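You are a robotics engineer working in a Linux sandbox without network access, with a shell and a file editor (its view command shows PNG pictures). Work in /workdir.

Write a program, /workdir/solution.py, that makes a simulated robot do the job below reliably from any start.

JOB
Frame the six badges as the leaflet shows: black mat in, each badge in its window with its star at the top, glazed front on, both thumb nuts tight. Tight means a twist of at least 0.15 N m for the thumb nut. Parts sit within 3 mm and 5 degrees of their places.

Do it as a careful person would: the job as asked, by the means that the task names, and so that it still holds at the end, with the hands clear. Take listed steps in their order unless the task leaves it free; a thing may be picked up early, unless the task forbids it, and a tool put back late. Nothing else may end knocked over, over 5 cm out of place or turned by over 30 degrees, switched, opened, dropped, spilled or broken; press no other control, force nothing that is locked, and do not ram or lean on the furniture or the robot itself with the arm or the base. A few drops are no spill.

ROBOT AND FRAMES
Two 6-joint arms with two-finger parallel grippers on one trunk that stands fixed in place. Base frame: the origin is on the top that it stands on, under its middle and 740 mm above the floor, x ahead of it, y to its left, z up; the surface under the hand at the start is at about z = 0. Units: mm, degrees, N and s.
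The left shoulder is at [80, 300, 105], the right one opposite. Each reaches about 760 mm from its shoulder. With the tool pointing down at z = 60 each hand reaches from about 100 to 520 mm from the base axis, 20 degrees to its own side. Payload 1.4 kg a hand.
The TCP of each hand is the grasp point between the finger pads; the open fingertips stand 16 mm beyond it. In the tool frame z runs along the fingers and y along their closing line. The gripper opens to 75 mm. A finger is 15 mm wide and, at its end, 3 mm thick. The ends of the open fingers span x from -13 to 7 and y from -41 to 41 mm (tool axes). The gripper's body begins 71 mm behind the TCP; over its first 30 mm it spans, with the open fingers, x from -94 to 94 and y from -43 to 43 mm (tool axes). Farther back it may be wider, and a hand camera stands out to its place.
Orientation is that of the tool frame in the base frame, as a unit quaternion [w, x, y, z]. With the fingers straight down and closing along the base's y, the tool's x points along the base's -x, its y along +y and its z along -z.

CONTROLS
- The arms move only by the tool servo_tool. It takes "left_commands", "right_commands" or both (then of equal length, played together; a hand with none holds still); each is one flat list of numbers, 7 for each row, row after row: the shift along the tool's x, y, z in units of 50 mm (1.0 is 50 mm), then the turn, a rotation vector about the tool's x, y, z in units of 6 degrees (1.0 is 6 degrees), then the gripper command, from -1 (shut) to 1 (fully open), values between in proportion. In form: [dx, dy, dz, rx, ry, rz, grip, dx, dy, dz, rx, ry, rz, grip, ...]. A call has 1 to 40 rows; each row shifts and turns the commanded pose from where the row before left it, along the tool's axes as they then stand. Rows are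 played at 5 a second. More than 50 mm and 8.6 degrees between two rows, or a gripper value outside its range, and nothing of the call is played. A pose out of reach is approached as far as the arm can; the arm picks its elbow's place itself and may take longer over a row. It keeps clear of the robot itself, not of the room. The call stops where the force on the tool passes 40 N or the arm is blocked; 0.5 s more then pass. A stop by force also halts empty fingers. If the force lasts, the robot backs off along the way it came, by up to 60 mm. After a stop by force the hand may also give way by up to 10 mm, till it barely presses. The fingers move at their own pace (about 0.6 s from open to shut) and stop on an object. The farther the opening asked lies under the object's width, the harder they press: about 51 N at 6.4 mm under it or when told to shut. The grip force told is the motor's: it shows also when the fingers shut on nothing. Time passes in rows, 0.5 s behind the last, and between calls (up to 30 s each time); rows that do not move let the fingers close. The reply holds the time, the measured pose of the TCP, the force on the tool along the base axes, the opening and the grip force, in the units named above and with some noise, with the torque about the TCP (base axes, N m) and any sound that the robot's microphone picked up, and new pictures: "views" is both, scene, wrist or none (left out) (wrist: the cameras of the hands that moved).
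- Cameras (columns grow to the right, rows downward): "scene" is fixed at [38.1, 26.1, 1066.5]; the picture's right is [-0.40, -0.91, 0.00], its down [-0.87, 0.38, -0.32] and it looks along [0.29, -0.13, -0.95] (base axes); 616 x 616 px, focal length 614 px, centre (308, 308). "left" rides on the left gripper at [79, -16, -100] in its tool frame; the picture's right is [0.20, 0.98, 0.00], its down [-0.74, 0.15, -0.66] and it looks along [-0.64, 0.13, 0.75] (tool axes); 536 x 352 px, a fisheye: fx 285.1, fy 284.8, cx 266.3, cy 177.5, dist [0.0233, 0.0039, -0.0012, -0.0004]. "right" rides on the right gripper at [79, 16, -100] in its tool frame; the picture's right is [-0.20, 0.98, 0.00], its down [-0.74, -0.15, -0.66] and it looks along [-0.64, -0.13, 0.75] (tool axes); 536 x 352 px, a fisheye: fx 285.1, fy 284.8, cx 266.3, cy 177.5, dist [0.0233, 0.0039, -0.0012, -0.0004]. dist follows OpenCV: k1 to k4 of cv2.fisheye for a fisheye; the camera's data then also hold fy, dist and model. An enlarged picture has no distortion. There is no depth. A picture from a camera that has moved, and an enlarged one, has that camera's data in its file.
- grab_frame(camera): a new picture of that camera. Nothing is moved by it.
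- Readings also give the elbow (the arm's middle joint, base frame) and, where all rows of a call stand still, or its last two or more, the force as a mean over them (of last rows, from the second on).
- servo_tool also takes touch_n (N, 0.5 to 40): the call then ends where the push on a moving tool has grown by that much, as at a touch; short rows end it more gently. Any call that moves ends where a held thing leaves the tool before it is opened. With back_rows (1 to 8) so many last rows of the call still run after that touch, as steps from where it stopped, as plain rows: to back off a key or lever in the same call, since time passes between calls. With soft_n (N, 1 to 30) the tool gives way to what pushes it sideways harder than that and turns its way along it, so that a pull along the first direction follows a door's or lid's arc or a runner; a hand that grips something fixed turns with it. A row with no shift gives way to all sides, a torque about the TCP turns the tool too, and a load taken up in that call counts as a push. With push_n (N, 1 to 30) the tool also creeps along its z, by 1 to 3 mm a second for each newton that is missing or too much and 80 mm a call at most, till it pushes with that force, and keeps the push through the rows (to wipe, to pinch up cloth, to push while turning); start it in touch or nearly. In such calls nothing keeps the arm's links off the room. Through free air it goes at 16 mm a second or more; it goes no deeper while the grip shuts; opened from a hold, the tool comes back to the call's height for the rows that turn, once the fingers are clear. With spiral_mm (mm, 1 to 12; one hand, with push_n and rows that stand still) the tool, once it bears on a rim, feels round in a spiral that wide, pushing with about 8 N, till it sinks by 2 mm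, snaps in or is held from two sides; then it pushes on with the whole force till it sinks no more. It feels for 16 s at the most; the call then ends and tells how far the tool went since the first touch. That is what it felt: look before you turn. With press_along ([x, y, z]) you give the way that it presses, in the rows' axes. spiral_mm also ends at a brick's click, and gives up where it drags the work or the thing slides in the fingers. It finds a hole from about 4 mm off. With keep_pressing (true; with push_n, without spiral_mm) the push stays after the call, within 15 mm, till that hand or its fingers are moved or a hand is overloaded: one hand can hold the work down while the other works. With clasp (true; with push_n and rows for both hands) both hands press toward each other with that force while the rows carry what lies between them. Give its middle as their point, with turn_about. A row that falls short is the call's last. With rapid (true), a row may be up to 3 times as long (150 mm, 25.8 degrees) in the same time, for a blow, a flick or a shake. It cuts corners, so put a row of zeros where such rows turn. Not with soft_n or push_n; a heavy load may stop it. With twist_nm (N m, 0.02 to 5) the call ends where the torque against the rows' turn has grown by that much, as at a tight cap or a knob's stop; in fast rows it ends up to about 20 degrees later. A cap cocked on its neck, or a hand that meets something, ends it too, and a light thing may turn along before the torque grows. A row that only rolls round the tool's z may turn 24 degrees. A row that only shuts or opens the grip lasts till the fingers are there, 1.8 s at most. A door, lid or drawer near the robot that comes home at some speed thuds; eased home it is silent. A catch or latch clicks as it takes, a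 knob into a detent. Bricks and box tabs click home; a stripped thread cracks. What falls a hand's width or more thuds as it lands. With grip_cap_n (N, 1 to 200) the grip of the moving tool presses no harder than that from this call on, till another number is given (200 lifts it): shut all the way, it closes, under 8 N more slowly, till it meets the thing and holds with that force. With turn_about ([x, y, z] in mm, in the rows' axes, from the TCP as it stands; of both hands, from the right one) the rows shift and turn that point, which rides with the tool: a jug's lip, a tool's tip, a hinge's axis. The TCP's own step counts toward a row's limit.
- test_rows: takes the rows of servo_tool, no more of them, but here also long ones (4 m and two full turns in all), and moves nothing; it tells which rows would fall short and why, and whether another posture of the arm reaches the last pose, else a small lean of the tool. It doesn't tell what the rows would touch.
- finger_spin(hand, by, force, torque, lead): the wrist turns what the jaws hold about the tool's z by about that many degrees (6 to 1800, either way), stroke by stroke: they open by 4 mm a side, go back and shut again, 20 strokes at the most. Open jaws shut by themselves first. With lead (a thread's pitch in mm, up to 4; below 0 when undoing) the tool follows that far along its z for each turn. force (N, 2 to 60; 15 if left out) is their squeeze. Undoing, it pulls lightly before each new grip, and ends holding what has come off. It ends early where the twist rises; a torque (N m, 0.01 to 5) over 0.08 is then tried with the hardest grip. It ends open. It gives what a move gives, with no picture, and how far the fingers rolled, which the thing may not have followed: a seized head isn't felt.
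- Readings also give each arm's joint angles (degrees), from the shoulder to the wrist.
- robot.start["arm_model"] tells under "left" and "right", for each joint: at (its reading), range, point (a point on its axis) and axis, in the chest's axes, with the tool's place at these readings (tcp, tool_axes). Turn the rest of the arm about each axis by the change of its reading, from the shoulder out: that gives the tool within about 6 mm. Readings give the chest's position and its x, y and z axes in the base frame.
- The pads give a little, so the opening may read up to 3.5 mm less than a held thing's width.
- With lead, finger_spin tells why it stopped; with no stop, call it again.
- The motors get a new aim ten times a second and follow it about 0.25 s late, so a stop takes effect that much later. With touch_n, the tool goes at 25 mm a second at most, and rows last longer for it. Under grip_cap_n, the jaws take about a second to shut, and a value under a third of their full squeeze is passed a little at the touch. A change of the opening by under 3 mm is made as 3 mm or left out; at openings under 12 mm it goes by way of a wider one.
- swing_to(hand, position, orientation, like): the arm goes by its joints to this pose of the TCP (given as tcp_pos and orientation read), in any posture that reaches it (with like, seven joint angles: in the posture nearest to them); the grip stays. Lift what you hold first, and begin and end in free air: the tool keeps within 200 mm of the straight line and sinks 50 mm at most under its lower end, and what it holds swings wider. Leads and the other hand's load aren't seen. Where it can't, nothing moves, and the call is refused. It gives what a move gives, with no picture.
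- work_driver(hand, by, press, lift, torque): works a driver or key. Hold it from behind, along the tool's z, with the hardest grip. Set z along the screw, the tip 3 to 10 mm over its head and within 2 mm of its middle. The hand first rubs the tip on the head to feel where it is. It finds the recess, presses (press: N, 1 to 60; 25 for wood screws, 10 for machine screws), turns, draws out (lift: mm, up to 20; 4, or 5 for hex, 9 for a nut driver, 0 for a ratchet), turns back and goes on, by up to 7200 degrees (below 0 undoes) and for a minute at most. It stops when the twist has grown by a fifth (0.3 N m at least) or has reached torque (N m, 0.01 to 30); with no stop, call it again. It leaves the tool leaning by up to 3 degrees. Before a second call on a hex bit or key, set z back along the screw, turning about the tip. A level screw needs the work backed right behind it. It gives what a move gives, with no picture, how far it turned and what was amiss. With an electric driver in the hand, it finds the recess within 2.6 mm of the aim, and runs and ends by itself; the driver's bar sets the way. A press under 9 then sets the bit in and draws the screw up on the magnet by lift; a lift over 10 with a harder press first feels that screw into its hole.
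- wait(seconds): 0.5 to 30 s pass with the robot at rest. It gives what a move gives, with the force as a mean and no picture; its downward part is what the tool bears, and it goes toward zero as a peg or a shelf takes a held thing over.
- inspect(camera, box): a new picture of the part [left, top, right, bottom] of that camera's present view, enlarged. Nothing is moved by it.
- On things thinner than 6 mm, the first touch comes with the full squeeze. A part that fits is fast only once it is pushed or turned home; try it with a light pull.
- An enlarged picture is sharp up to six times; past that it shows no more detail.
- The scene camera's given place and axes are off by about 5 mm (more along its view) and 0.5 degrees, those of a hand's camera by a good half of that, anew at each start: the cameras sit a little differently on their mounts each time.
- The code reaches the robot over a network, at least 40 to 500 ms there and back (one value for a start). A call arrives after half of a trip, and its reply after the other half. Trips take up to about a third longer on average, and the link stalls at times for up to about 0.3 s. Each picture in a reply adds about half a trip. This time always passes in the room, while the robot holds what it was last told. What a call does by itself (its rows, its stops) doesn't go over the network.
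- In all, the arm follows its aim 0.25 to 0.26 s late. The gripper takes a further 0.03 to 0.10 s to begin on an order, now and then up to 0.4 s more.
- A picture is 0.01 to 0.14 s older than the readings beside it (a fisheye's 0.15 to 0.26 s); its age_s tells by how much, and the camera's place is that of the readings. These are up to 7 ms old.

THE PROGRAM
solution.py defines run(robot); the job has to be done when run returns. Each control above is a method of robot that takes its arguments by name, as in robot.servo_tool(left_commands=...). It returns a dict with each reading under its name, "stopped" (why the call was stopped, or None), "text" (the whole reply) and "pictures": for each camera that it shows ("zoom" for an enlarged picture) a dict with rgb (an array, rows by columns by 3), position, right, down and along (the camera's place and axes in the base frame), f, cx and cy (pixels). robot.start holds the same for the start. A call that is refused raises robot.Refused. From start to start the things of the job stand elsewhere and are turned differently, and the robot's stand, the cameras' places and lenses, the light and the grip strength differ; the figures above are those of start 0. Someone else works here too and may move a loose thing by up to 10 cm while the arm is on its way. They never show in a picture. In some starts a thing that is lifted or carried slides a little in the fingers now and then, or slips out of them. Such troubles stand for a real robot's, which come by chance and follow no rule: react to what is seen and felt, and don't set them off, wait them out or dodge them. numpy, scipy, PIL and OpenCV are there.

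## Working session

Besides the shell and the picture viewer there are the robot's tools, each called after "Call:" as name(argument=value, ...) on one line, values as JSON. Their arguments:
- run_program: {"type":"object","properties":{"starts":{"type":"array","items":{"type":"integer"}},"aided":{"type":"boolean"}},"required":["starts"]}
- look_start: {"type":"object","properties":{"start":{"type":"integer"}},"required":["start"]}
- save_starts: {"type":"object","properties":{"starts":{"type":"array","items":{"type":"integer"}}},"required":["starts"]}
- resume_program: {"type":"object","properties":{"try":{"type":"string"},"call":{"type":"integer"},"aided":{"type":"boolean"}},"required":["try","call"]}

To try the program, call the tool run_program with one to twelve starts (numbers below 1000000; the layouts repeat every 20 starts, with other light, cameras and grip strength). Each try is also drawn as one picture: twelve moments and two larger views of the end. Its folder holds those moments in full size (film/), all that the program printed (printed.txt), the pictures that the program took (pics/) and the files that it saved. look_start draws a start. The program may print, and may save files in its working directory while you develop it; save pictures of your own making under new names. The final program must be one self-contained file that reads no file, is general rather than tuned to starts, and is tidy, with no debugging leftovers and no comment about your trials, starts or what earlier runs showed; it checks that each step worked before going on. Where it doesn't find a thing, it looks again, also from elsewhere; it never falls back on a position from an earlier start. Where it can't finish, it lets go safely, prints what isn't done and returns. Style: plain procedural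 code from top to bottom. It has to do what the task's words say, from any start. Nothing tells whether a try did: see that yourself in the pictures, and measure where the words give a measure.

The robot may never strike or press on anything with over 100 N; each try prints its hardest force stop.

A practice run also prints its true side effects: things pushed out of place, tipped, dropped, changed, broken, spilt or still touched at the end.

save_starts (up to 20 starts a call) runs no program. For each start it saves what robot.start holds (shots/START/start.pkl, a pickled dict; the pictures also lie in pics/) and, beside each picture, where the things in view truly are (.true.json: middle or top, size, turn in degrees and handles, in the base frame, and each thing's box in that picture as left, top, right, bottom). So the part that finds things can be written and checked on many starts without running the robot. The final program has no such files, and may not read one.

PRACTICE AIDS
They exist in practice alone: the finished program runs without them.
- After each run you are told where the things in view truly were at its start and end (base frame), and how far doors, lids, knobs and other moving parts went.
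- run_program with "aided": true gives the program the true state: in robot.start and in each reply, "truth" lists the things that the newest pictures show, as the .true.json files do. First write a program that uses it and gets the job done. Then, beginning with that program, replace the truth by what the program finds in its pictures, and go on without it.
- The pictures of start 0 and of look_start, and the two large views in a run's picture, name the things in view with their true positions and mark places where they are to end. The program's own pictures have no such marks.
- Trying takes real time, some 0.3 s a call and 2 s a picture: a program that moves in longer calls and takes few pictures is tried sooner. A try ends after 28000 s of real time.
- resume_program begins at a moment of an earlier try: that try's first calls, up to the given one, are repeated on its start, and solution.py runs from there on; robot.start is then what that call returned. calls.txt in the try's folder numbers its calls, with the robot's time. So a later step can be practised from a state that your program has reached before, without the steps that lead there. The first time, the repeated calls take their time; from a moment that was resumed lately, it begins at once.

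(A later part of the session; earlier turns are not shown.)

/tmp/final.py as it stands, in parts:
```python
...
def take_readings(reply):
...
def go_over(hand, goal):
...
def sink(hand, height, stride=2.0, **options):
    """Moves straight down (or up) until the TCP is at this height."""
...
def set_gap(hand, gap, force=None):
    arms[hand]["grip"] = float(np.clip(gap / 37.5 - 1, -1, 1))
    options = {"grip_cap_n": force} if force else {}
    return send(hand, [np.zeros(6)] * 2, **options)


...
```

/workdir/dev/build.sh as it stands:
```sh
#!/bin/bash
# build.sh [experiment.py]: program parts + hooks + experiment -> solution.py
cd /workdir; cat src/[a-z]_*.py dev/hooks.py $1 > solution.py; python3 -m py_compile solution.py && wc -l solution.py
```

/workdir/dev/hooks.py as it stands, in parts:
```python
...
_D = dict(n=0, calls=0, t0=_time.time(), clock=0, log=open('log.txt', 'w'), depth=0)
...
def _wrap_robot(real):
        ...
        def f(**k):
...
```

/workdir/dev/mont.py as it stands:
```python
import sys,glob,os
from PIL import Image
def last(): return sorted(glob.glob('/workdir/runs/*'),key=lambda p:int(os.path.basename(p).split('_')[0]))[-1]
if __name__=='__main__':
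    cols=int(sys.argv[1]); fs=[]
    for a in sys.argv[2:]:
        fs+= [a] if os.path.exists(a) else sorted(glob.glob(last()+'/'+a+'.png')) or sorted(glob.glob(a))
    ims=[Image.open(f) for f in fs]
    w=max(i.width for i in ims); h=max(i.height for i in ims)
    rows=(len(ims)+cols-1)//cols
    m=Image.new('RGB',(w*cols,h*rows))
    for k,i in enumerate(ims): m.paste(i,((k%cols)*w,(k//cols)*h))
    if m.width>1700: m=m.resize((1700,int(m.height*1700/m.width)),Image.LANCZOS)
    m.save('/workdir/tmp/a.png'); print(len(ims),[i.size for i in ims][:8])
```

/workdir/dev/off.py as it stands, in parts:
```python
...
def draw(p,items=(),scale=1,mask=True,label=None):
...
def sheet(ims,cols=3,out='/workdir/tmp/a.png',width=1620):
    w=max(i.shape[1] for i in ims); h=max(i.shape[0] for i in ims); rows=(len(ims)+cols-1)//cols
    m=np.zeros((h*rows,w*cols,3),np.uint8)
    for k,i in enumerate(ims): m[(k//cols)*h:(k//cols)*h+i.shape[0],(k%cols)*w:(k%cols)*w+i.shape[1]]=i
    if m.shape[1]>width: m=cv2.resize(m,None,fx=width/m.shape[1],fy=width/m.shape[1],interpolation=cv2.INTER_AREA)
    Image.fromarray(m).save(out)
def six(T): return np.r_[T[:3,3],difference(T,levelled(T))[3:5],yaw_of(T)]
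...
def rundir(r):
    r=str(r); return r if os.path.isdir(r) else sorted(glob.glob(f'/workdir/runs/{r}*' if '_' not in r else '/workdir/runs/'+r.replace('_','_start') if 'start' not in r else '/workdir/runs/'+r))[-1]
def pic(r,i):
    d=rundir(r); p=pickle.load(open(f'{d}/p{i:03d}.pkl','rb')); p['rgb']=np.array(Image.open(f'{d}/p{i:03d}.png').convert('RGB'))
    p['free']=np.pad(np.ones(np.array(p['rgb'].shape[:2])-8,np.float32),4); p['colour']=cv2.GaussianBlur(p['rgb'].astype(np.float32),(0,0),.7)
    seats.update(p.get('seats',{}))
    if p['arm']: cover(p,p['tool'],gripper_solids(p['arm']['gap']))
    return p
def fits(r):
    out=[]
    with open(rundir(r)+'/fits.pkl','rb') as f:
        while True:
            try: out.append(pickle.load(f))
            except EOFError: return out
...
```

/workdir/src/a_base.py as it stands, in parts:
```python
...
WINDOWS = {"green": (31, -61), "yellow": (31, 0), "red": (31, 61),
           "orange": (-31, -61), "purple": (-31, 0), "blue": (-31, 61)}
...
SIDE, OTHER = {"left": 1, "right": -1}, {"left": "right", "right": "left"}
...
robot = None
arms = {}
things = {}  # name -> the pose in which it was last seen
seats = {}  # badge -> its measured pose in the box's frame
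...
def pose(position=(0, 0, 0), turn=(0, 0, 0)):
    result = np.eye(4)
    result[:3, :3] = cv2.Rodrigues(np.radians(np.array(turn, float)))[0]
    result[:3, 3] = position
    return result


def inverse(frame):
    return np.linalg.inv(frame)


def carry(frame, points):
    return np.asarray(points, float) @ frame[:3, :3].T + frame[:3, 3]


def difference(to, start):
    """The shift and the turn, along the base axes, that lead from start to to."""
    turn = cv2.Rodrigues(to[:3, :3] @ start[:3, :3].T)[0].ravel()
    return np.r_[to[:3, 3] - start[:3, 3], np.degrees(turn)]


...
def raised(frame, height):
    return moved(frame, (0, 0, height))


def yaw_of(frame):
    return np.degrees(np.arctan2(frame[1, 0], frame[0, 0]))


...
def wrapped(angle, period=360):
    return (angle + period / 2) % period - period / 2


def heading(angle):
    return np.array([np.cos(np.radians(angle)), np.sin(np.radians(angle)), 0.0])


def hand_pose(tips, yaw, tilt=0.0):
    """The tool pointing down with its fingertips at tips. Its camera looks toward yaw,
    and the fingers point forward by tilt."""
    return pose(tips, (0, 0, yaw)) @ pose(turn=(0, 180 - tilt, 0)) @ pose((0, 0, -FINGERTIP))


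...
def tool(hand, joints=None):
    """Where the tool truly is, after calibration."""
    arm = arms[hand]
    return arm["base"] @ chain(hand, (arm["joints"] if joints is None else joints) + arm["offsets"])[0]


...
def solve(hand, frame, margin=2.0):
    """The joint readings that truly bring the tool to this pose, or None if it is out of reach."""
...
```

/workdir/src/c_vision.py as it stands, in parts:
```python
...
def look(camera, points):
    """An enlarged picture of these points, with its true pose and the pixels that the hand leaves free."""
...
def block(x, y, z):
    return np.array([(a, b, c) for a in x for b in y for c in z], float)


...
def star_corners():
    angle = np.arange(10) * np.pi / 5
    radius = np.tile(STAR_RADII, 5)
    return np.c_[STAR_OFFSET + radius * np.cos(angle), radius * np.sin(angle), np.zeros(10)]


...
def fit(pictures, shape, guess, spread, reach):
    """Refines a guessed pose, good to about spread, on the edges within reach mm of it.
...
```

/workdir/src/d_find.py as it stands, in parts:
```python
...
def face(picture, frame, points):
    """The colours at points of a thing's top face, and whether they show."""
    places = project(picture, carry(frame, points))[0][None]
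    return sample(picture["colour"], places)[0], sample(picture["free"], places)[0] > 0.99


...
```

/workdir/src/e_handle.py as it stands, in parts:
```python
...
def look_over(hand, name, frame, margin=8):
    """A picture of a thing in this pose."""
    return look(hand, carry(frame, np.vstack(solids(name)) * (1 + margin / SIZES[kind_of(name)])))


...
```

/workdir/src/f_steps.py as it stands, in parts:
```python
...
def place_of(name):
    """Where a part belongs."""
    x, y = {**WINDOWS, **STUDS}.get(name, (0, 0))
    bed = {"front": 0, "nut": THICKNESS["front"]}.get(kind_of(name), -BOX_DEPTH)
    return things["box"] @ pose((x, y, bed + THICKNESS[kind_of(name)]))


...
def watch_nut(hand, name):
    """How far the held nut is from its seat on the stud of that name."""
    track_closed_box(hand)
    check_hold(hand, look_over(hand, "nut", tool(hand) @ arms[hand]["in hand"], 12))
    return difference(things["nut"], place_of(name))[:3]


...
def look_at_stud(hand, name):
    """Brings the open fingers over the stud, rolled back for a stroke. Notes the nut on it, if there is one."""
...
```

```bash
cd /workdir; cat > dev/x10.py <<'EOF'
# release experiments: resumed right after the last watch_nut
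CASES = {153: ('037_start153', 124, 'mishap2', 'right nut'), 142: ('037_start142', 130, 'mishap1', 'right nut'), 140: ('037_start140', 79, 'mishap1', 'left nut'), 132: ('036_start132', 82, 'mishap1', 'left nut')}
def take_up(real):
    global robot
    run_, n, tag, name = CASES[int(_os.getcwd().split('start')[-1].split('_')[0])]
    st = _pk.load(open(f'/workdir/runs/{run_}/state_{tag}.pkl', 'rb')); p = _pk.load(open(f'/workdir/runs/{run_}/p{n:03d}.pkl', 'rb'))
    first = real.start; robot = _wrap_robot(real); robot.start = st['start']; arms.update(st['arms']); hand = p['cam']; arms[hand] = p['arm']; things.update(p['things']); seats.update(p['seats'])
    arms[OTHER[hand]]['parked'] = True
    print('keys', [k for k in first if k != 'pictures'])
    return hand, name
def observe(hand, name, direction):
    "the other hand looks low along direction"
    other = OTHER[hand]; c = place_of(name)[:3, 3]
    for back in (170, 150, 130, 110, 190):
        goal = hand_pose(np.r_[(c - heading(direction) * back)[:2], 75], direction, 32)
        if solve(other, goal, 5) is not None: break
    else: print('no observer pose'); return
    if np.linalg.norm(difference(goal, tool(other))[:3]) > 40: go_over(other, goal)
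    return look(other, c + block((-20, 20), (-20, 20), (-14, 20)))
def run(real):
    try:
        hand, name = take_up(real); t0 = tool(hand)
        for k in range(1):
            take_readings(robot.wait(seconds=0.5)); print('creep', _D['clock'], difference(tool(hand), t0))
        observe(hand, name, -90 * SIDE[OTHER[hand]] * .75); print('creep', _D['clock'], difference(tool(hand), t0))
        print('watch', watch_nut(hand, name))
        set_gap(hand, 29); print('opened', _D['clock'], difference(tool(hand), t0))
        observe(hand, name, -90 * SIDE[OTHER[hand]] * .75)
        look_over(hand, 'nut', things['nut'], 12)
    except Exception: print(_tb.format_exc()[-900:])
EOF
grep -n "checkpoint mishap" runs/037_start1{40,42,53}/log.txt runs/036_start132/log.txt | head -20; dev/build.sh dev/x10.py
```

```text
runs/037_start140/log.txt:361:[277  615s] == checkpoint mishap1 real 1119
runs/037_start140/log.txt:517:[439 1040s] == checkpoint mishap2 real 1860
runs/037_start140/log.txt:654:[580 1428s] == checkpoint mishap3 real 2455
runs/037_start142/log.txt:211:[194  477s] == checkpoint mishap1 real 854
runs/037_start142/log.txt:507:[478 1173s] == checkpoint mishap2 real 1998
runs/037_start142/log.txt:539:[504 1253s] == checkpoint mishap3 real 2071
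runs/037_start142/log.txt:572:[530 1321s] == checkpoint mishap4 real 2140
runs/037_start142/log.txt:601:[554 1387s] == checkpoint mishap5 real 2224
runs/037_start142/log.txt:658:[598 1489s] == checkpoint mishap6 real 2342
runs/037_start142/log.txt:823:[772 1980s] == checkpoint mishap7 real 3158
runs/037_start153/log.txt:241:[216  474s] == checkpoint mishap1 real 921
runs/037_start153/log.txt:484:[437 1008s] == checkpoint mishap2 real 1938
runs/037_start153/log.txt:575:[494 1170s] == checkpoint mishap3 real 2112
runs/037_start153/log.txt:656:[545 1312s] == checkpoint mishap4 real 2301
runs/037_start153/log.txt:747:[602 1477s] == checkpoint mishap5 real 2507
runs/037_start153/log.txt:836:[659 1633s] == checkpoint mishap6 real 2714
runs/037_start153/log.txt:922:[716 1796s] == checkpoint mishap7 real 2950
runs/037_start153/log.txt:985:[755 1904s] == checkpoint mishap8 real 3108
runs/037_start153/log.txt:1079:[812 2064s] == checkpoint mishap9 real 3271
runs/036_start132/log.txt:330:[307  658s] == checkpoint mishap1 real 1379
1723 solution.py
```

Call:
resume_program(try="037_start153", call=431)

```text
start 153: the program ran to its end; ended at 1013 s after 8 calls; force stops 0; side effects: none; picture: runs/038_start153/film.png
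truly, at the start (base frame, mm): window mat middle [409.0, -202.0, 21.0], turned -90.0 degrees; glazed front middle [389.0, 318.0, 27.0], turned -90.0 degrees; red souvenir badge middle [225.0, -202.0, 20.0], turned -55.0 degrees; yellow souvenir badge middle [295.0, -272.0, 20.0], turned -140.0 degrees; green souvenir badge middle [225.0, -132.0, 20.0], turned -70.0 degrees; blue souvenir badge middle [295.0, -132.0, 20.0], turned -115.0 degrees; purple souvenir badge middle [225.0, -272.0, 20.0], turned -30.0 degrees; orange souvenir badge middle [295.0, -202.0, 20.0], turned -130.0 degrees; thumb nut middle [242.0, 275.0, 16.0], turned -90.0 degrees; thumb nut middle [242.0, 355.0, 16.0], turned -90.0 degrees; badge frame work board middle [337.0, 60.0, 10.0], turned -90.0 degrees; shadow box middle [292.0, 60.0, 30.0], turned -90.0 degrees; badge frame leaflet middle [592.0, 60.0, 133.0], turned -90.0 degrees
truly, at the end (base frame, mm): window mat middle [292.0, 60.0, 17.0], turned -91.0 degrees; glazed front middle [293.0, 59.0, 35.0], turned -91.0 degrees; red souvenir badge middle [324.0, 121.0, 19.0], turned -93.0 degrees; yellow souvenir badge middle [322.0, 60.0, 19.0], turned -91.0 degrees; green souvenir badge middle [321.0, -1.0, 19.0], turned -91.0 degrees; blue souvenir badge middle [262.0, 121.0, 19.0], turned -91.0 degrees; purple souvenir badge middle [261.0, 60.0, 19.0], turned -91.0 degrees; orange souvenir badge middle [260.0, -1.0, 19.0], turned -91.0 degrees; thumb nut middle [293.0, 165.0, 49.0], turned -13.0 degrees; thumb nut middle [291.0, -45.0, 55.0], turned -112.0 degrees; shadow box middle [292.0, 60.0, 30.0], turned -91.0 degrees; badge frame work board middle [337.0, 60.0, 10.0], turned -90.0 degrees; badge frame leaflet middle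 [592.0, 60.0, 133.0], turned -90.0 degrees
keys ['stopped', 'text', 'clock', 'left_tcp_pos', 'left_orientation', 'left_ft_force', 'left_torque', 'left_finger_gap', 'left_gripper_force', 'left_joint angles', 'left_elbow', 'right_tcp_pos', 'right_orientation', 'right_ft_force', 'right_torque', 'right_finger_gap', 'right_gripper_force', 'right_joint angles', 'right_elbow', 'chest position', 'chest axes', '4.78 times; it has an f, cx and cy of its own', 'arm_model']
creep 1002.8 [-0.09 -0.21 -0.1  -0.   -0.   -0.11]
creep 1008.2 [-0.29 -0.42 -0.8  -0.09  0.13  0.02]
watch [-0.85  0.25  8.51]
opened 1011.5 [ 0.21 -0.   -0.99 -0.13 -0.1  -0.11]
```

```bash
cd /workdir/dev; python3 mont.py 3 ../runs/038_start153/p00{1,2,3,4,5}.png 2>&1 | tail -1; cat ../runs/038_start153/log.txt | cut -c1-170
```

```text
5 [(536, 536), (536, 536), (536, 536), (536, 536), (536, 536)]
[  4 1008s]   fit [2] front [285.85  60.09  39.83  -0.5   -0.12   1.82] d [ 0.25 -0.23  0.17  0.09  0.09 -0.  ] q 0.86
[  5 1008s]   fit [3] nut [288.4  -44.43  63.57  -3.76  -1.05 -17.73] d [ 0.14  0.    0.39 -2.57 -1.19  0.04] q 0.90
[  5 1008s]   fit [3] nut [288.31 -44.48  63.26  -1.2    0.13 -17.81] d [-0.09 -0.06 -0.32 -0.   -0.01  0.  ] q 0.88
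[  6 1012s]   gap right 29 -> 28.8 0.0
```

View /workdir/tmp/a.png

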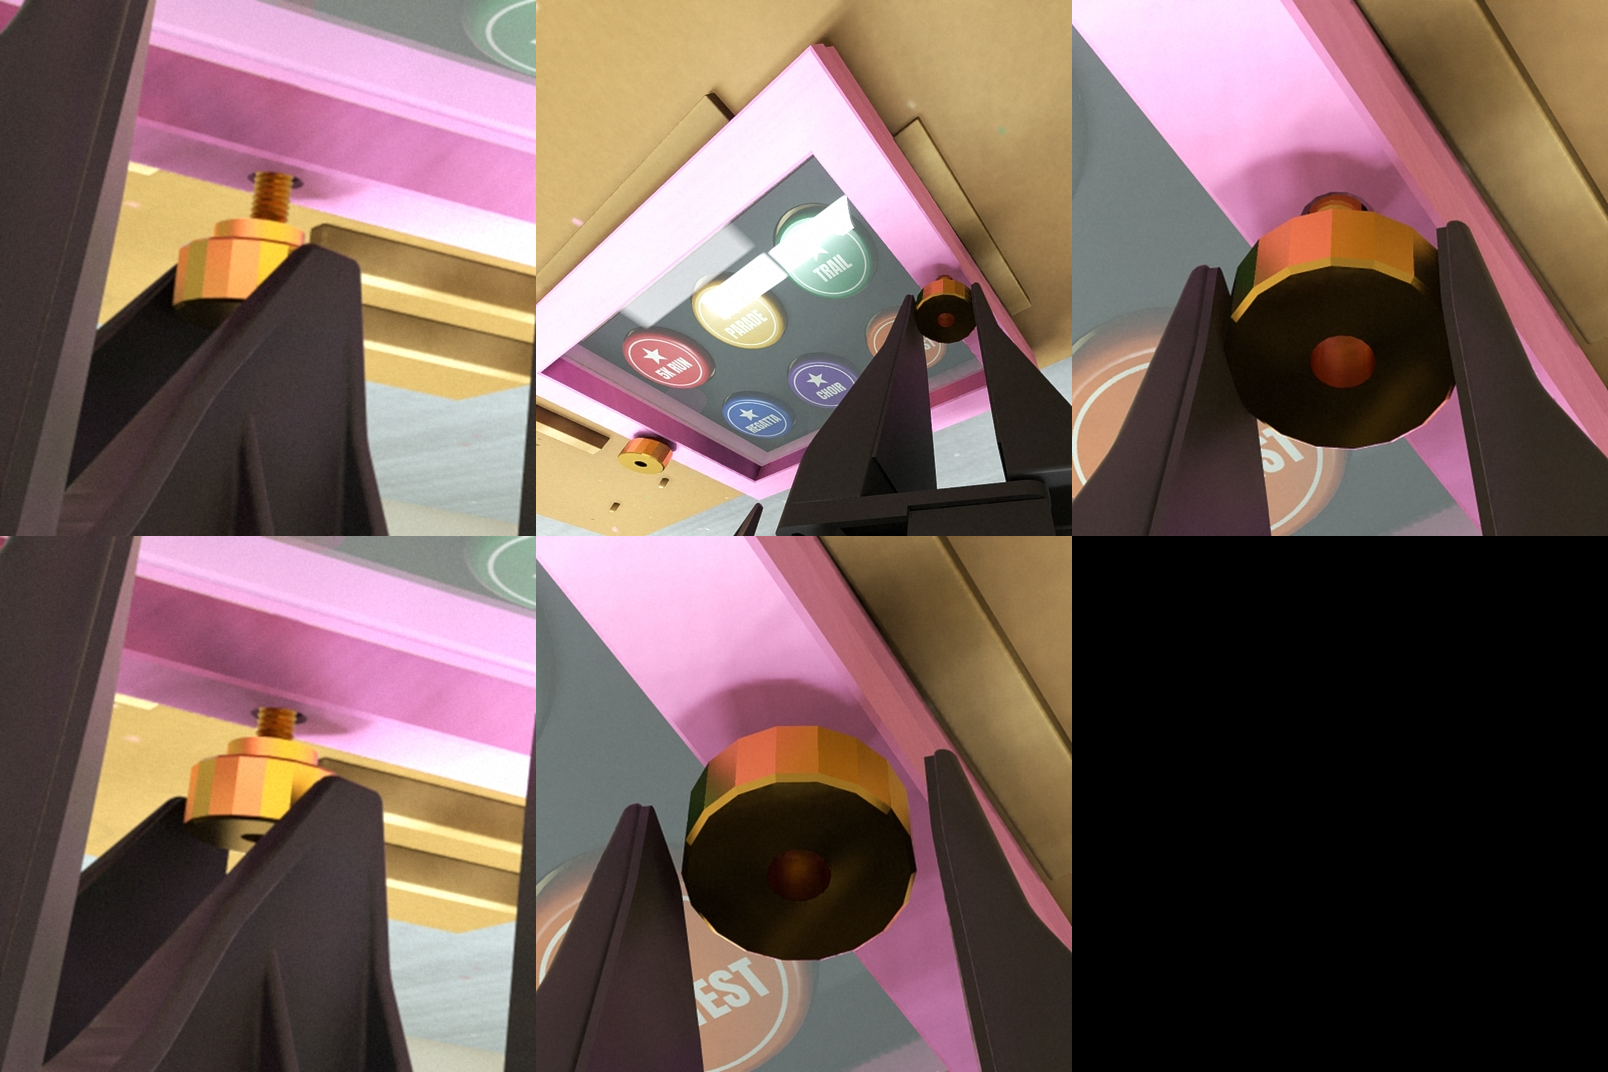

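```bash
cd /workdir/dev; cat > t60.py <<'EOF'
from off import *
r='038_153'
p2,p3,p5=pic(r,2),pic(r,3),pic(r,5)
box=p3['things']['box']; hole=box@pose((0,-105,15)); ax=(inverse(hole)@p3['tool'])[:2,:2]
def rel(T): v=carry(inverse(hole),T[:3,3]); return np.r_[v[:2]@ax,v[2]]
pre=[f for f in fits(r) if f['ids']==[3]][-1]['T']; print('pre',rel(pre))
T,q=fit([p5],'nut',raised(hole,20),(4,4,4,.3,.3,.1),4); print('post',rel(T),q, 'creep',difference(p5['tool'],p3['tool']))
T2,q=fit([p5],'nut',T,(4,4,4,4,4,.1),2); print('post free',rel(T2),q,six(T2))
q0=pic('037_153',120); F=[f for f in fits('037_153') if f['shape']=='stud'][-1]
print('stud then',difference(F['T'],F['guess'])[:2]@(p3['tool'][:2,:2]), F['ids'])
ims=[draw(q0,[('stud',F['T']),('front',q0['things']['front'])],2,mask=False)[100:700,250:850],draw(p3,[('nut',pre),('front',p3['things']['front'])],2,mask=False)[300:900,250:850],draw(p5,[('nut',T),('front',p3['things']['front'])],2,mask=False)[300:900,250:850]]
p119=pic('037_153',119); 
ims+=[cv2.resize(draw(p119,[('front',q0['things']['front'])],2,mask=False),(600,600)),cv2.resize(draw(p2,[('front',p3['things']['front'])],2,mask=False),(600,600))]
sheet(ims,3,width=1800)
EOF
python3 t60.py
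```

```text
pre [-0.85  0.09 22.52]
post [ 0.08 -0.63 19.69] 0.8676470588235294 creep [ 0.5   0.42 -0.19 -0.04 -0.23 -0.13]
post free [-0.16 -0.65 19.92] 0.8450704225352113 [289.2  -44.01  60.66  -2.18  -4.42   1.9 ]
stud then [-0.43 -0.38] [120]
```

View /workdir/tmp/a.png

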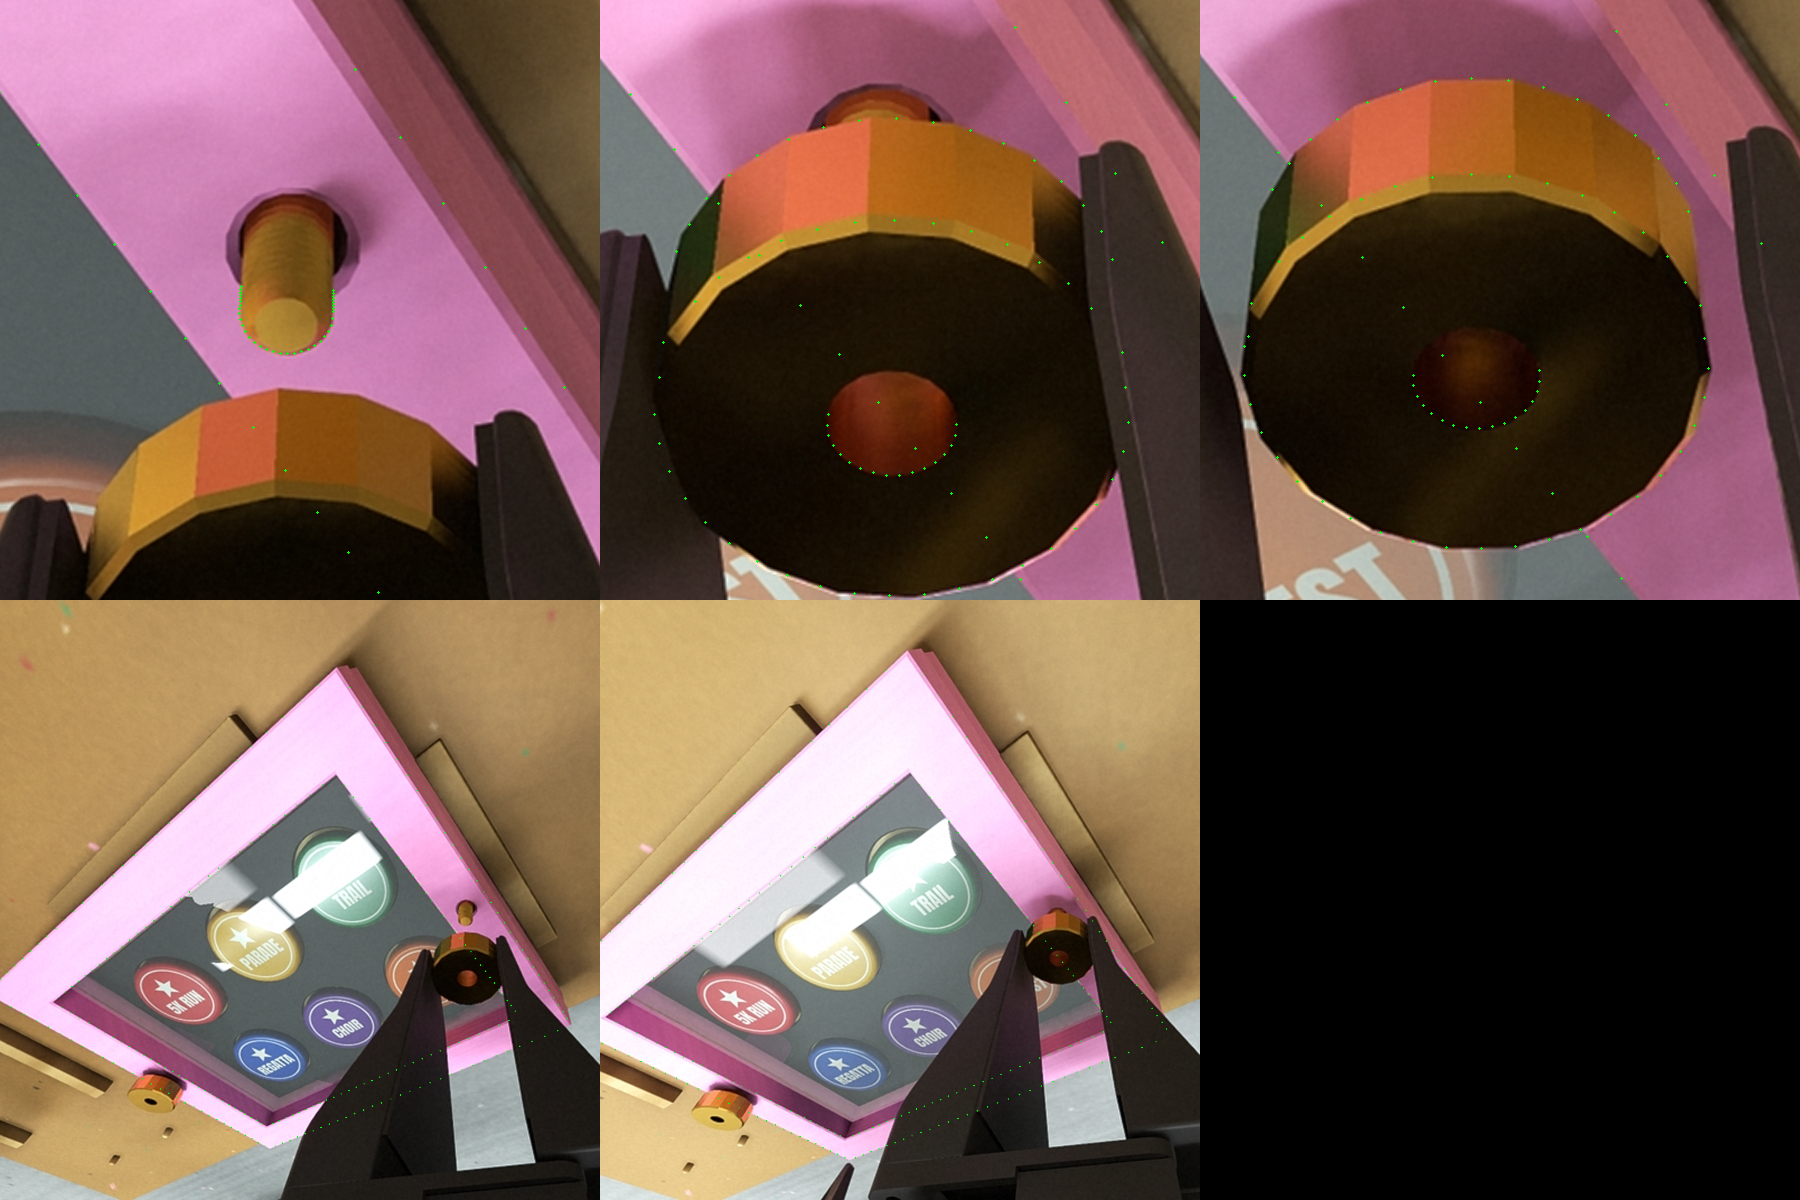

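```bash
cd /workdir; python3 - <<'EOF'
s=open('dev/x10.py').read(); i=s.index('def run(real):')
open('dev/x10.py','w').write(s[:i]+'''def run(real):
    try:
        hand, name = take_up(real); t0 = tool(hand); T = things['nut']
        set_gap(hand, 29); print('opened', _D['clock'], difference(tool(hand), t0))
        look_over(hand, 'nut', T, 12)
        observe(hand, name, -90 * SIDE[OTHER[hand]] * .75)
        look_over(hand, 'nut', T, 12)
        sink(hand, tool(hand)[2, 3] + 22, 4)
        observe(hand, name, -90 * SIDE[OTHER[hand]] * .75)
    except Exception: print(_tb.format_exc()[-900:])
''')
EOF
dev/build.sh dev/x10.py
```

```text
1722 solution.py
```

Call:
resume_program(try="037_start153", call=431)

```text
start 153: the program ran to its end; ended at 1012 s after 7 calls; force stops 0; side effects: none; picture: runs/039_start153/film.png
truly, at the start (base frame, mm): window mat middle [409.0, -202.0, 21.0], turned -90.0 degrees; glazed front middle [389.0, 318.0, 27.0], turned -90.0 degrees; red souvenir badge middle [225.0, -202.0, 20.0], turned -55.0 degrees; yellow souvenir badge middle [295.0, -272.0, 20.0], turned -140.0 degrees; green souvenir badge middle [225.0, -132.0, 20.0], turned -70.0 degrees; blue souvenir badge middle [295.0, -132.0, 20.0], turned -115.0 degrees; purple souvenir badge middle [225.0, -272.0, 20.0], turned -30.0 degrees; orange souvenir badge middle [295.0, -202.0, 20.0], turned -130.0 degrees; thumb nut middle [242.0, 275.0, 16.0], turned -90.0 degrees; thumb nut middle [242.0, 355.0, 16.0], turned -90.0 degrees; badge frame work board middle [337.0, 60.0, 10.0], turned -90.0 degrees; shadow box middle [292.0, 60.0, 30.0], turned -90.0 degrees; badge frame leaflet middle [592.0, 60.0, 133.0], turned -90.0 degrees
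truly, at the end (base frame, mm): window mat middle [292.0, 60.0, 17.0], turned -91.0 degrees; glazed front middle [293.0, 59.0, 35.0], turned -91.0 degrees; red souvenir badge middle [324.0, 121.0, 19.0], turned -93.0 degrees; yellow souvenir badge middle [322.0, 60.0, 19.0], turned -91.0 degrees; green souvenir badge middle [321.0, -1.0, 19.0], turned -91.0 degrees; blue souvenir badge middle [262.0, 121.0, 19.0], turned -91.0 degrees; purple souvenir badge middle [261.0, 60.0, 19.0], turned -91.0 degrees; orange souvenir badge middle [260.0, -1.0, 19.0], turned -91.0 degrees; thumb nut middle [293.0, 165.0, 49.0], turned -13.0 degrees; thumb nut middle [290.0, -45.0, 55.0], turned -98.0 degrees; shadow box middle [292.0, 60.0, 30.0], turned -91.0 degrees; badge frame work board middle [337.0, 60.0, 10.0], turned -90.0 degrees; badge frame leaflet middle [592.0, 60.0, 133.0], turned -90.0 degrees
keys ['stopped', 'text', 'clock', 'left_tcp_pos', 'left_orientation', 'left_ft_force', 'left_torque', 'left_finger_gap', 'left_gripper_force', 'left_joint angles', 'left_elbow', 'right_tcp_pos', 'right_orientation', 'right_ft_force', 'right_torque', 'right_finger_gap', 'right_gripper_force', 'right_joint angles', 'right_elbow', 'chest position', 'chest axes', '4.78 times; it has an f, cx and cy of its own', 'arm_model']
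opened 1002.9 [ 0.59  0.41 -0.59  0.07 -0.25 -0.22]
```

```bash
cd /workdir/dev; python3 mont.py 4 ../runs/039_start153/p00{1,2,3,4}.png 2>&1 | tail -1; cat ../runs/039_start153/log.txt | cut -c1-170
```

```text
4 [(536, 536), (536, 536), (536, 536), (536, 536)]
[  1 1003s]   gap right 29 -> 28.8 0.0
[  6 1012s]   sink right 67.2->89.2 err [ 0.69  0.54  7.71  0.84 -0.5   0.  ] F [ 0.3  0.1 -2.7]
```

View /workdir/tmp/a.png

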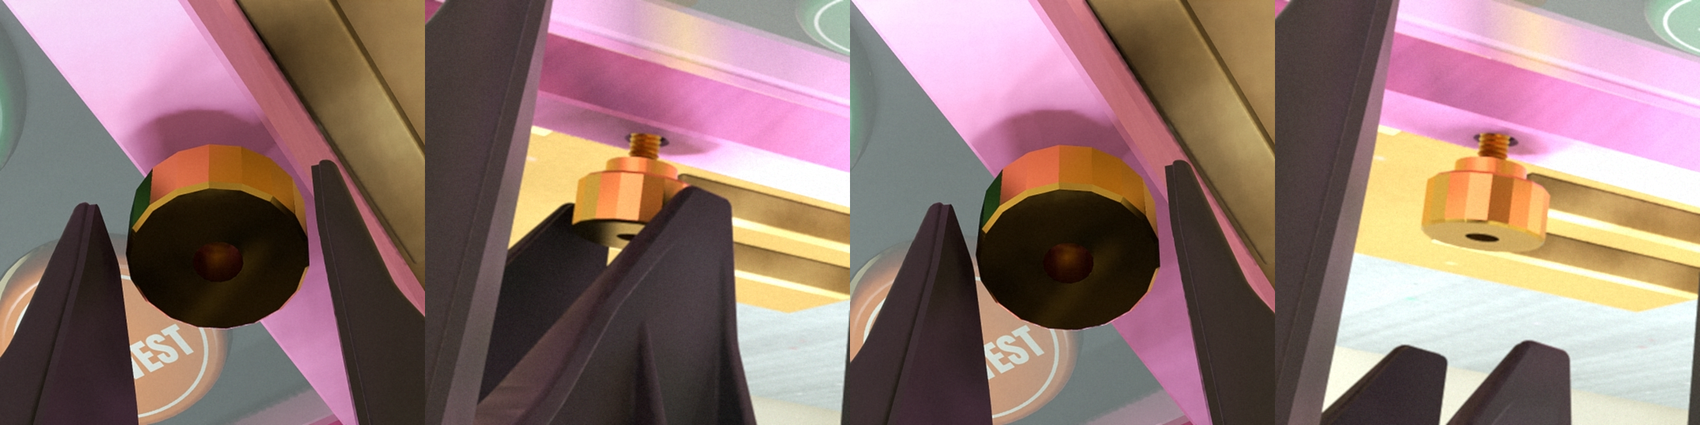

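```bash
cd /workdir; python3 - <<'EOF'
s=open('dev/x10.py').read(); i=s.index('def run(real):')
open('dev/x10.py','w').write(s[:i].replace("    print('keys', [k for k in first if k != 'pictures'])\n",'')+'''def run(real):
    try:
        hand, name = take_up(real); t0 = tool(hand); T = things['nut']
        _time.sleep(.55)
        set_gap(hand, 29); print('opened', _D['clock'], difference(tool(hand), t0))
        arms[hand]['held'] = None
        sink(hand, tool(hand)[2, 3] + 22, 4)
        look_over(hand, 'nut', T, 12)
        set_gap(hand, 44)
        look_over(hand, 'nut', T, 12)
        look_at_stud(hand, name)
    except Exception: print(_tb.format_exc()[-900:])
''')
EOF
dev/build.sh dev/x10.py
```

```text
1723 solution.py
```

Call:
resume_program(try="037_start153", call=431)

```text
start 153: the program ran to its end; ended at 1010 s after 8 calls; force stops 0; side effects: none; picture: runs/040_start153/film.png
truly, at the start (base frame, mm): window mat middle [409.0, -202.0, 21.0], turned -90.0 degrees; glazed front middle [389.0, 318.0, 27.0], turned -90.0 degrees; red souvenir badge middle [225.0, -202.0, 20.0], turned -55.0 degrees; yellow souvenir badge middle [295.0, -272.0, 20.0], turned -140.0 degrees; green souvenir badge middle [225.0, -132.0, 20.0], turned -70.0 degrees; blue souvenir badge middle [295.0, -132.0, 20.0], turned -115.0 degrees; purple souvenir badge middle [225.0, -272.0, 20.0], turned -30.0 degrees; orange souvenir badge middle [295.0, -202.0, 20.0], turned -130.0 degrees; thumb nut middle [242.0, 275.0, 16.0], turned -90.0 degrees; thumb nut middle [242.0, 355.0, 16.0], turned -90.0 degrees; badge frame work board middle [337.0, 60.0, 10.0], turned -90.0 degrees; shadow box middle [292.0, 60.0, 30.0], turned -90.0 degrees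; badge frame leaflet middle [592.0, 60.0, 133.0], turned -90.0 degrees
truly, at the end (base frame, mm): window mat middle [292.0, 60.0, 17.0], turned -91.0 degrees; glazed front middle [293.0, 59.0, 35.0], turned -91.0 degrees; red souvenir badge middle [324.0, 121.0, 19.0], turned -93.0 degrees; yellow souvenir badge middle [322.0, 60.0, 19.0], turned -91.0 degrees; green souvenir badge middle [321.0, -1.0, 19.0], turned -91.0 degrees; blue souvenir badge middle [262.0, 121.0, 19.0], turned -91.0 degrees; purple souvenir badge middle [261.0, 60.0, 19.0], turned -91.0 degrees; orange souvenir badge middle [260.0, -1.0, 19.0], turned -91.0 degrees; thumb nut middle [293.0, 165.0, 49.0], turned -13.0 degrees; thumb nut middle [306.0, -77.0, 20.0], turned 83.0 degrees; shadow box middle [292.0, 60.0, 30.0], turned -91.0 degrees; badge frame work board middle [337.0, 60.0, 10.0], turned -90.0 degrees; badge frame leaflet middle [592.0, 60.0, 133.0], turned -90.0 degrees; lanyard peg middle [130.0, 777.0, 32.0], turned -90.0 degrees; lanyard peg middle [80.0, 777.0, 32.0], turned -90.0 degrees
opened 1003.4 [ 0.49  0.31 -0.8   0.07 -0.25 -0.11]
```

```bash
cd /workdir/dev; python3 mont.py 4 ../runs/040_start153/p00{1,2,3,4}.png 2>&1 | tail -1; cat ../runs/040_start153/log.txt | cut -c1-170
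```

```text
4 [(536, 536), (536, 536), (536, 536), (536, 536)]
[  1 1003s]   gap right 29 -> 28.8 0.0
[  2 1005s]   sink right 67.7->89.7 err [-0.08 -0.1   6.82  0.73 -0.48  0.  ] F [ 0.7 -1.  -2.3]
[  4 1007s]   gap right 44 -> 43.6 0.0
[  7 1009s]   fit [3] front [287.2   59.53  40.4   -0.29   0.01   1.65] d [ 1.6  -0.8   0.74  0.29  0.22 -0.18] q 0.94
```

View /workdir/tmp/a.png

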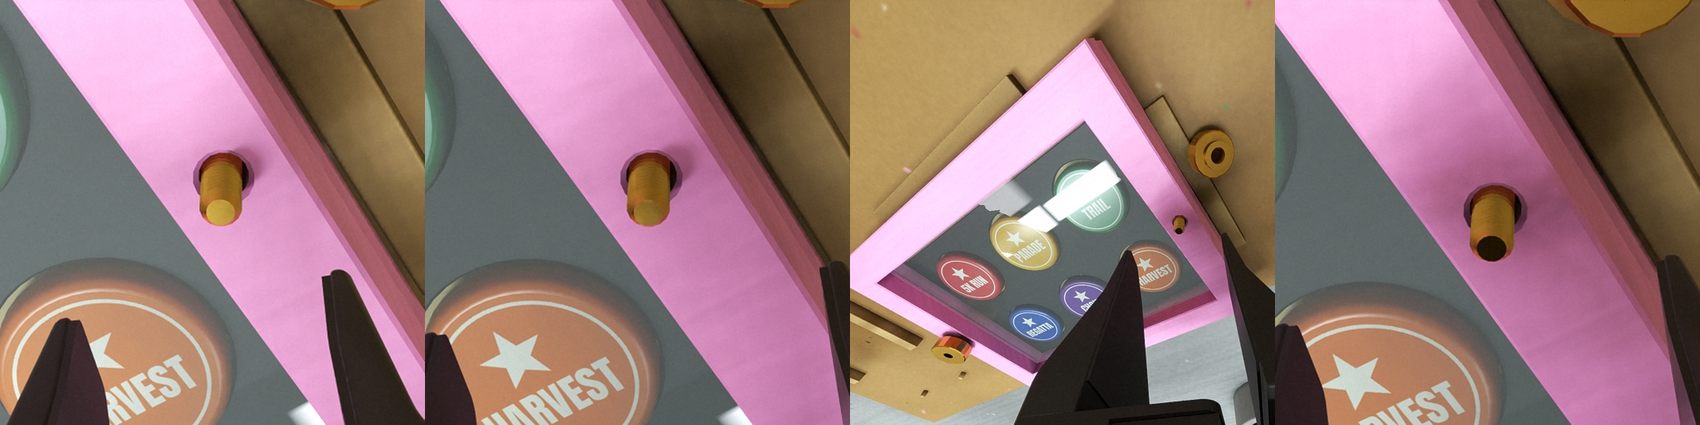

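```bash
cd /workdir; python3 - <<'EOF'
s=open('dev/x10.py').read(); i=s.index('def run(real):')
open('dev/x10.py','w').write(s[:i]+'''def run(real):
    try:
        hand, name = take_up(real); t0 = tool(hand); T = things['nut']
        _time.sleep(.55)
        set_gap(hand, 29); print('opened', _D['clock'], difference(tool(hand), t0))
        arms[hand]['held'] = None
        look_over(hand, 'nut', T, 12); t1 = tool(hand)
        for k in range(5):
            sink(hand, tool(hand)[2, 3] + 4.4, 4); print(difference(tool(hand), t1))
            look_over(hand, 'nut', T, 12)
    except Exception: print(_tb.format_exc()[-900:])
''')
EOF
dev/build.sh dev/x10.py
```

```text
1722 solution.py
```

Call:
resume_program(try="037_start153", call=431)

```text
start 153: the program ran to its end; ended at 1012 s after 12 calls; force stops 0; side effects: none; picture: runs/041_start153/film.png
truly, at the start (base frame, mm): window mat middle [409.0, -202.0, 21.0], turned -90.0 degrees; glazed front middle [389.0, 318.0, 27.0], turned -90.0 degrees; red souvenir badge middle [225.0, -202.0, 20.0], turned -55.0 degrees; yellow souvenir badge middle [295.0, -272.0, 20.0], turned -140.0 degrees; green souvenir badge middle [225.0, -132.0, 20.0], turned -70.0 degrees; blue souvenir badge middle [295.0, -132.0, 20.0], turned -115.0 degrees; purple souvenir badge middle [225.0, -272.0, 20.0], turned -30.0 degrees; orange souvenir badge middle [295.0, -202.0, 20.0], turned -130.0 degrees; thumb nut middle [242.0, 275.0, 16.0], turned -90.0 degrees; thumb nut middle [242.0, 355.0, 16.0], turned -90.0 degrees; badge frame work board middle [337.0, 60.0, 10.0], turned -90.0 degrees; shadow box middle [292.0, 60.0, 30.0], turned -90.0 degrees; badge frame leaflet middle [592.0,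 60.0, 133.0], turned -90.0 degrees
truly, at the end (base frame, mm): window mat middle [292.0, 60.0, 17.0], turned -91.0 degrees; glazed front middle [293.0, 59.0, 35.0], turned -91.0 degrees; red souvenir badge middle [324.0, 121.0, 19.0], turned -93.0 degrees; yellow souvenir badge middle [322.0, 60.0, 19.0], turned -91.0 degrees; green souvenir badge middle [321.0, -1.0, 19.0], turned -91.0 degrees; blue souvenir badge middle [262.0, 121.0, 19.0], turned -91.0 degrees; purple souvenir badge middle [261.0, 60.0, 19.0], turned -91.0 degrees; orange souvenir badge middle [260.0, -1.0, 19.0], turned -91.0 degrees; thumb nut middle [293.0, 165.0, 49.0], turned -13.0 degrees; thumb nut middle [306.0, -77.0, 20.0], turned 83.0 degrees; shadow box middle [292.0, 60.0, 30.0], turned -91.0 degrees; badge frame work board middle [337.0, 60.0, 10.0], turned -90.0 degrees; badge frame leaflet middle [592.0, 60.0, 133.0], turned -90.0 degrees; lanyard peg middle [130.0, 777.0, 32.0], turned -90.0 degrees; lanyard peg middle [80.0, 777.0, 32.0], turned -90.0 degrees
opened 1003.4 [ 0.49  0.31 -0.8   0.07 -0.25 -0.11]
[ 0.34 -0.08 11.74  0.96 -0.52 -0.11]
[ 0.25 -0.03 15.73  0.86 -0.38 -0.  ]
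[ 0.07  0.01 20.03  0.75 -0.36 -0.  ]
[ 0.17  0.46 24.42  0.75 -0.36 -0.  ]
[ 0.    0.1  28.62  0.75 -0.36 -0.  ]
```

```bash
cd /workdir/dev; python3 mont.py 6 ../runs/041_start153/p00{1,2,3,4,5,6}.png 2>&1 | tail -1
```

```text
6 [(536, 536), (536, 536), (536, 536), (536, 536), (536, 536), (536, 536)]
```

View /workdir/tmp/a.png

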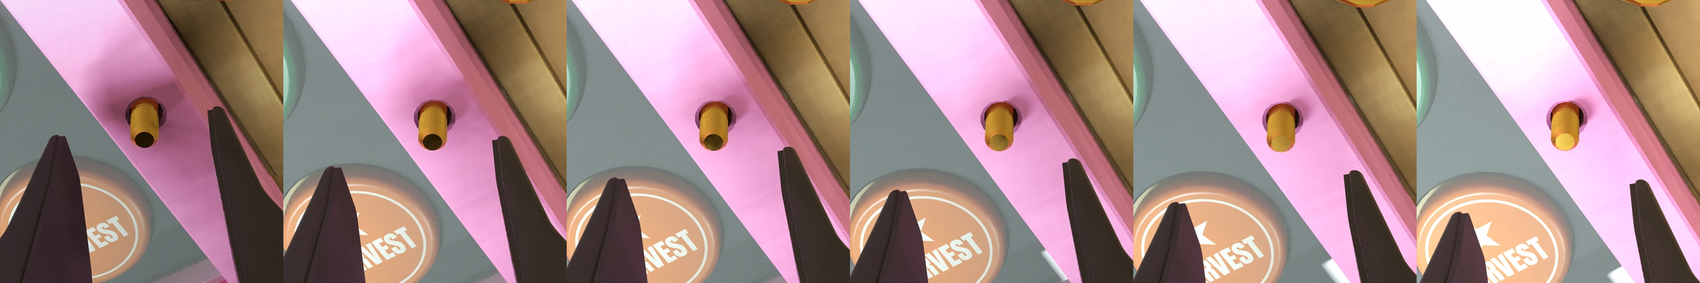

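```bash
cd /workdir/dev; cat > t61.py <<'EOF'
from off import *
# badge yaw against the box: at placing, at the survey, after the front, before/after each nut
import re
def yaws(p,front):
    out=[]
    box=front@pose((0,0,-15))
    for n in WINDOWS:
        g=box@seats[n]; T,q=fit([p],'badge',g,(2,2,1,.3,.3,4),1.5)
        shows=face(p,T,star_corners())[1].mean()
        out.append(wrapped(yaw_of(T)-yaw_of(box)) if q>.6 and shows>.9 else np.nan)
    return np.array(out)
for s in sys.argv[1:]:
    r='037_'+s; L=open(rundir(r)+'/log.txt').read()
    print(s, list(WINDOWS))
    for n in WINDOWS: print('  ',n,[m.split()[-1] for m in re.findall(rf'misplacement {n} -> \[([^\]]*)\]',L)],end=';')
    print()
    F=[f for f in fits(r) if f['shape']=='front' and tuple(f['spread'])==(4,4,3,1,1,2)]
    for k,f in enumerate(F):
        if k%4 and k!=len(F)-1: continue
        p=pic(r,f['ids'][0]); print('   ',f['ids'][0],p['cam'],yaws(p,f['T']))
EOF
python3 t61.py 144 149 140
```

```text
144 ['green', 'yellow', 'red', 'orange', 'purple', 'blue']
   green ['-0.14', '-1.2', '-1.41'];   yellow ['0.43', '-2.48', '-2.57'];   red ['-0.15', '-0.93', '-1.14'];   orange ['-1.86', '-3.35', '-0.05', '-0.22'];   purple ['-0.56', '-0.94'];   blue ['-0.17', '0.25', '0.28'];
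    85 left [  nan -2.43 -1.05   nan -0.76  0.41]
    98 left [  nan -2.42 -0.93   nan -0.77  0.32]
    106 left [  nan -2.69 -1.09   nan -0.7   0.4 ]
    114 left [  nan -2.65 -1.07   nan -0.78  0.34]
    132 right [  nan   nan -0.27   nan  0.53   nan]
    140 right [  nan   nan -0.72   nan -0.4    nan]
    148 right [  nan   nan -0.76   nan   nan   nan]
    156 right [nan nan nan nan nan nan]
    162 right [  nan   nan -0.64   nan   nan  1.53]
149 ['green', 'yellow', 'red', 'orange', 'purple', 'blue']
   green ['-0.03', '-0.08'];   yellow ['-1.12', '-0.13'];   red ['-1.65', '-2.67'];   orange ['-0.2', '-2.22'];   purple ['1.09', '1.27'];   blue ['0.1', '0.32'];
    78 left [  nan   nan -2.79   nan  1.31  0.05]
    94 left [  nan   nan -2.58   nan  1.34  0.  ]
    102 left [  nan   nan -2.42   nan  1.3  -0.02]
    110 left [  nan   nan -2.26   nan  1.34 -0.22]
    118 left [  nan   nan -2.78   nan  1.32 -0.07]
    124 left [nan nan nan nan nan nan]
    140 left [nan nan nan nan nan nan]
    144 left [nan nan nan nan nan nan]
    148 left [nan nan nan nan nan nan]
    152 left [nan nan nan nan nan nan]
    156 left [nan nan nan nan nan nan]
    160 left [nan nan nan nan nan nan]
    160 left [nan nan nan nan nan nan]
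140 ['green', 'yellow', 'red', 'orange', 'purple', 'blue']
   green ['-1.68', '-1.79'];   yellow ['0.07', '-0.87'];   red ['-0.23', '-0.83'];   orange ['0.07', '0.05'];   purple ['0.14', '0.14'];   blue ['-0.14', '-0.22'];
    68 left [  nan -0.74 -0.84   nan  0.29 -0.3 ]
    80 left [  nan   nan -2.49   nan  0.6    nan]
    95 left [  nan   nan -2.53   nan  0.6    nan]
    103 left [  nan   nan -2.56   nan   nan   nan]
    111 left [  nan   nan -2.61   nan  0.59   nan]
    119 right [nan nan nan nan nan nan]
    140 right [nan nan nan nan nan nan]
    148 right [  nan   nan   nan -0.03   nan   nan]
    156 right [ nan  nan  nan 0.12  nan  nan]
    162 right [  nan   nan   nan -1.03   nan   nan]
```

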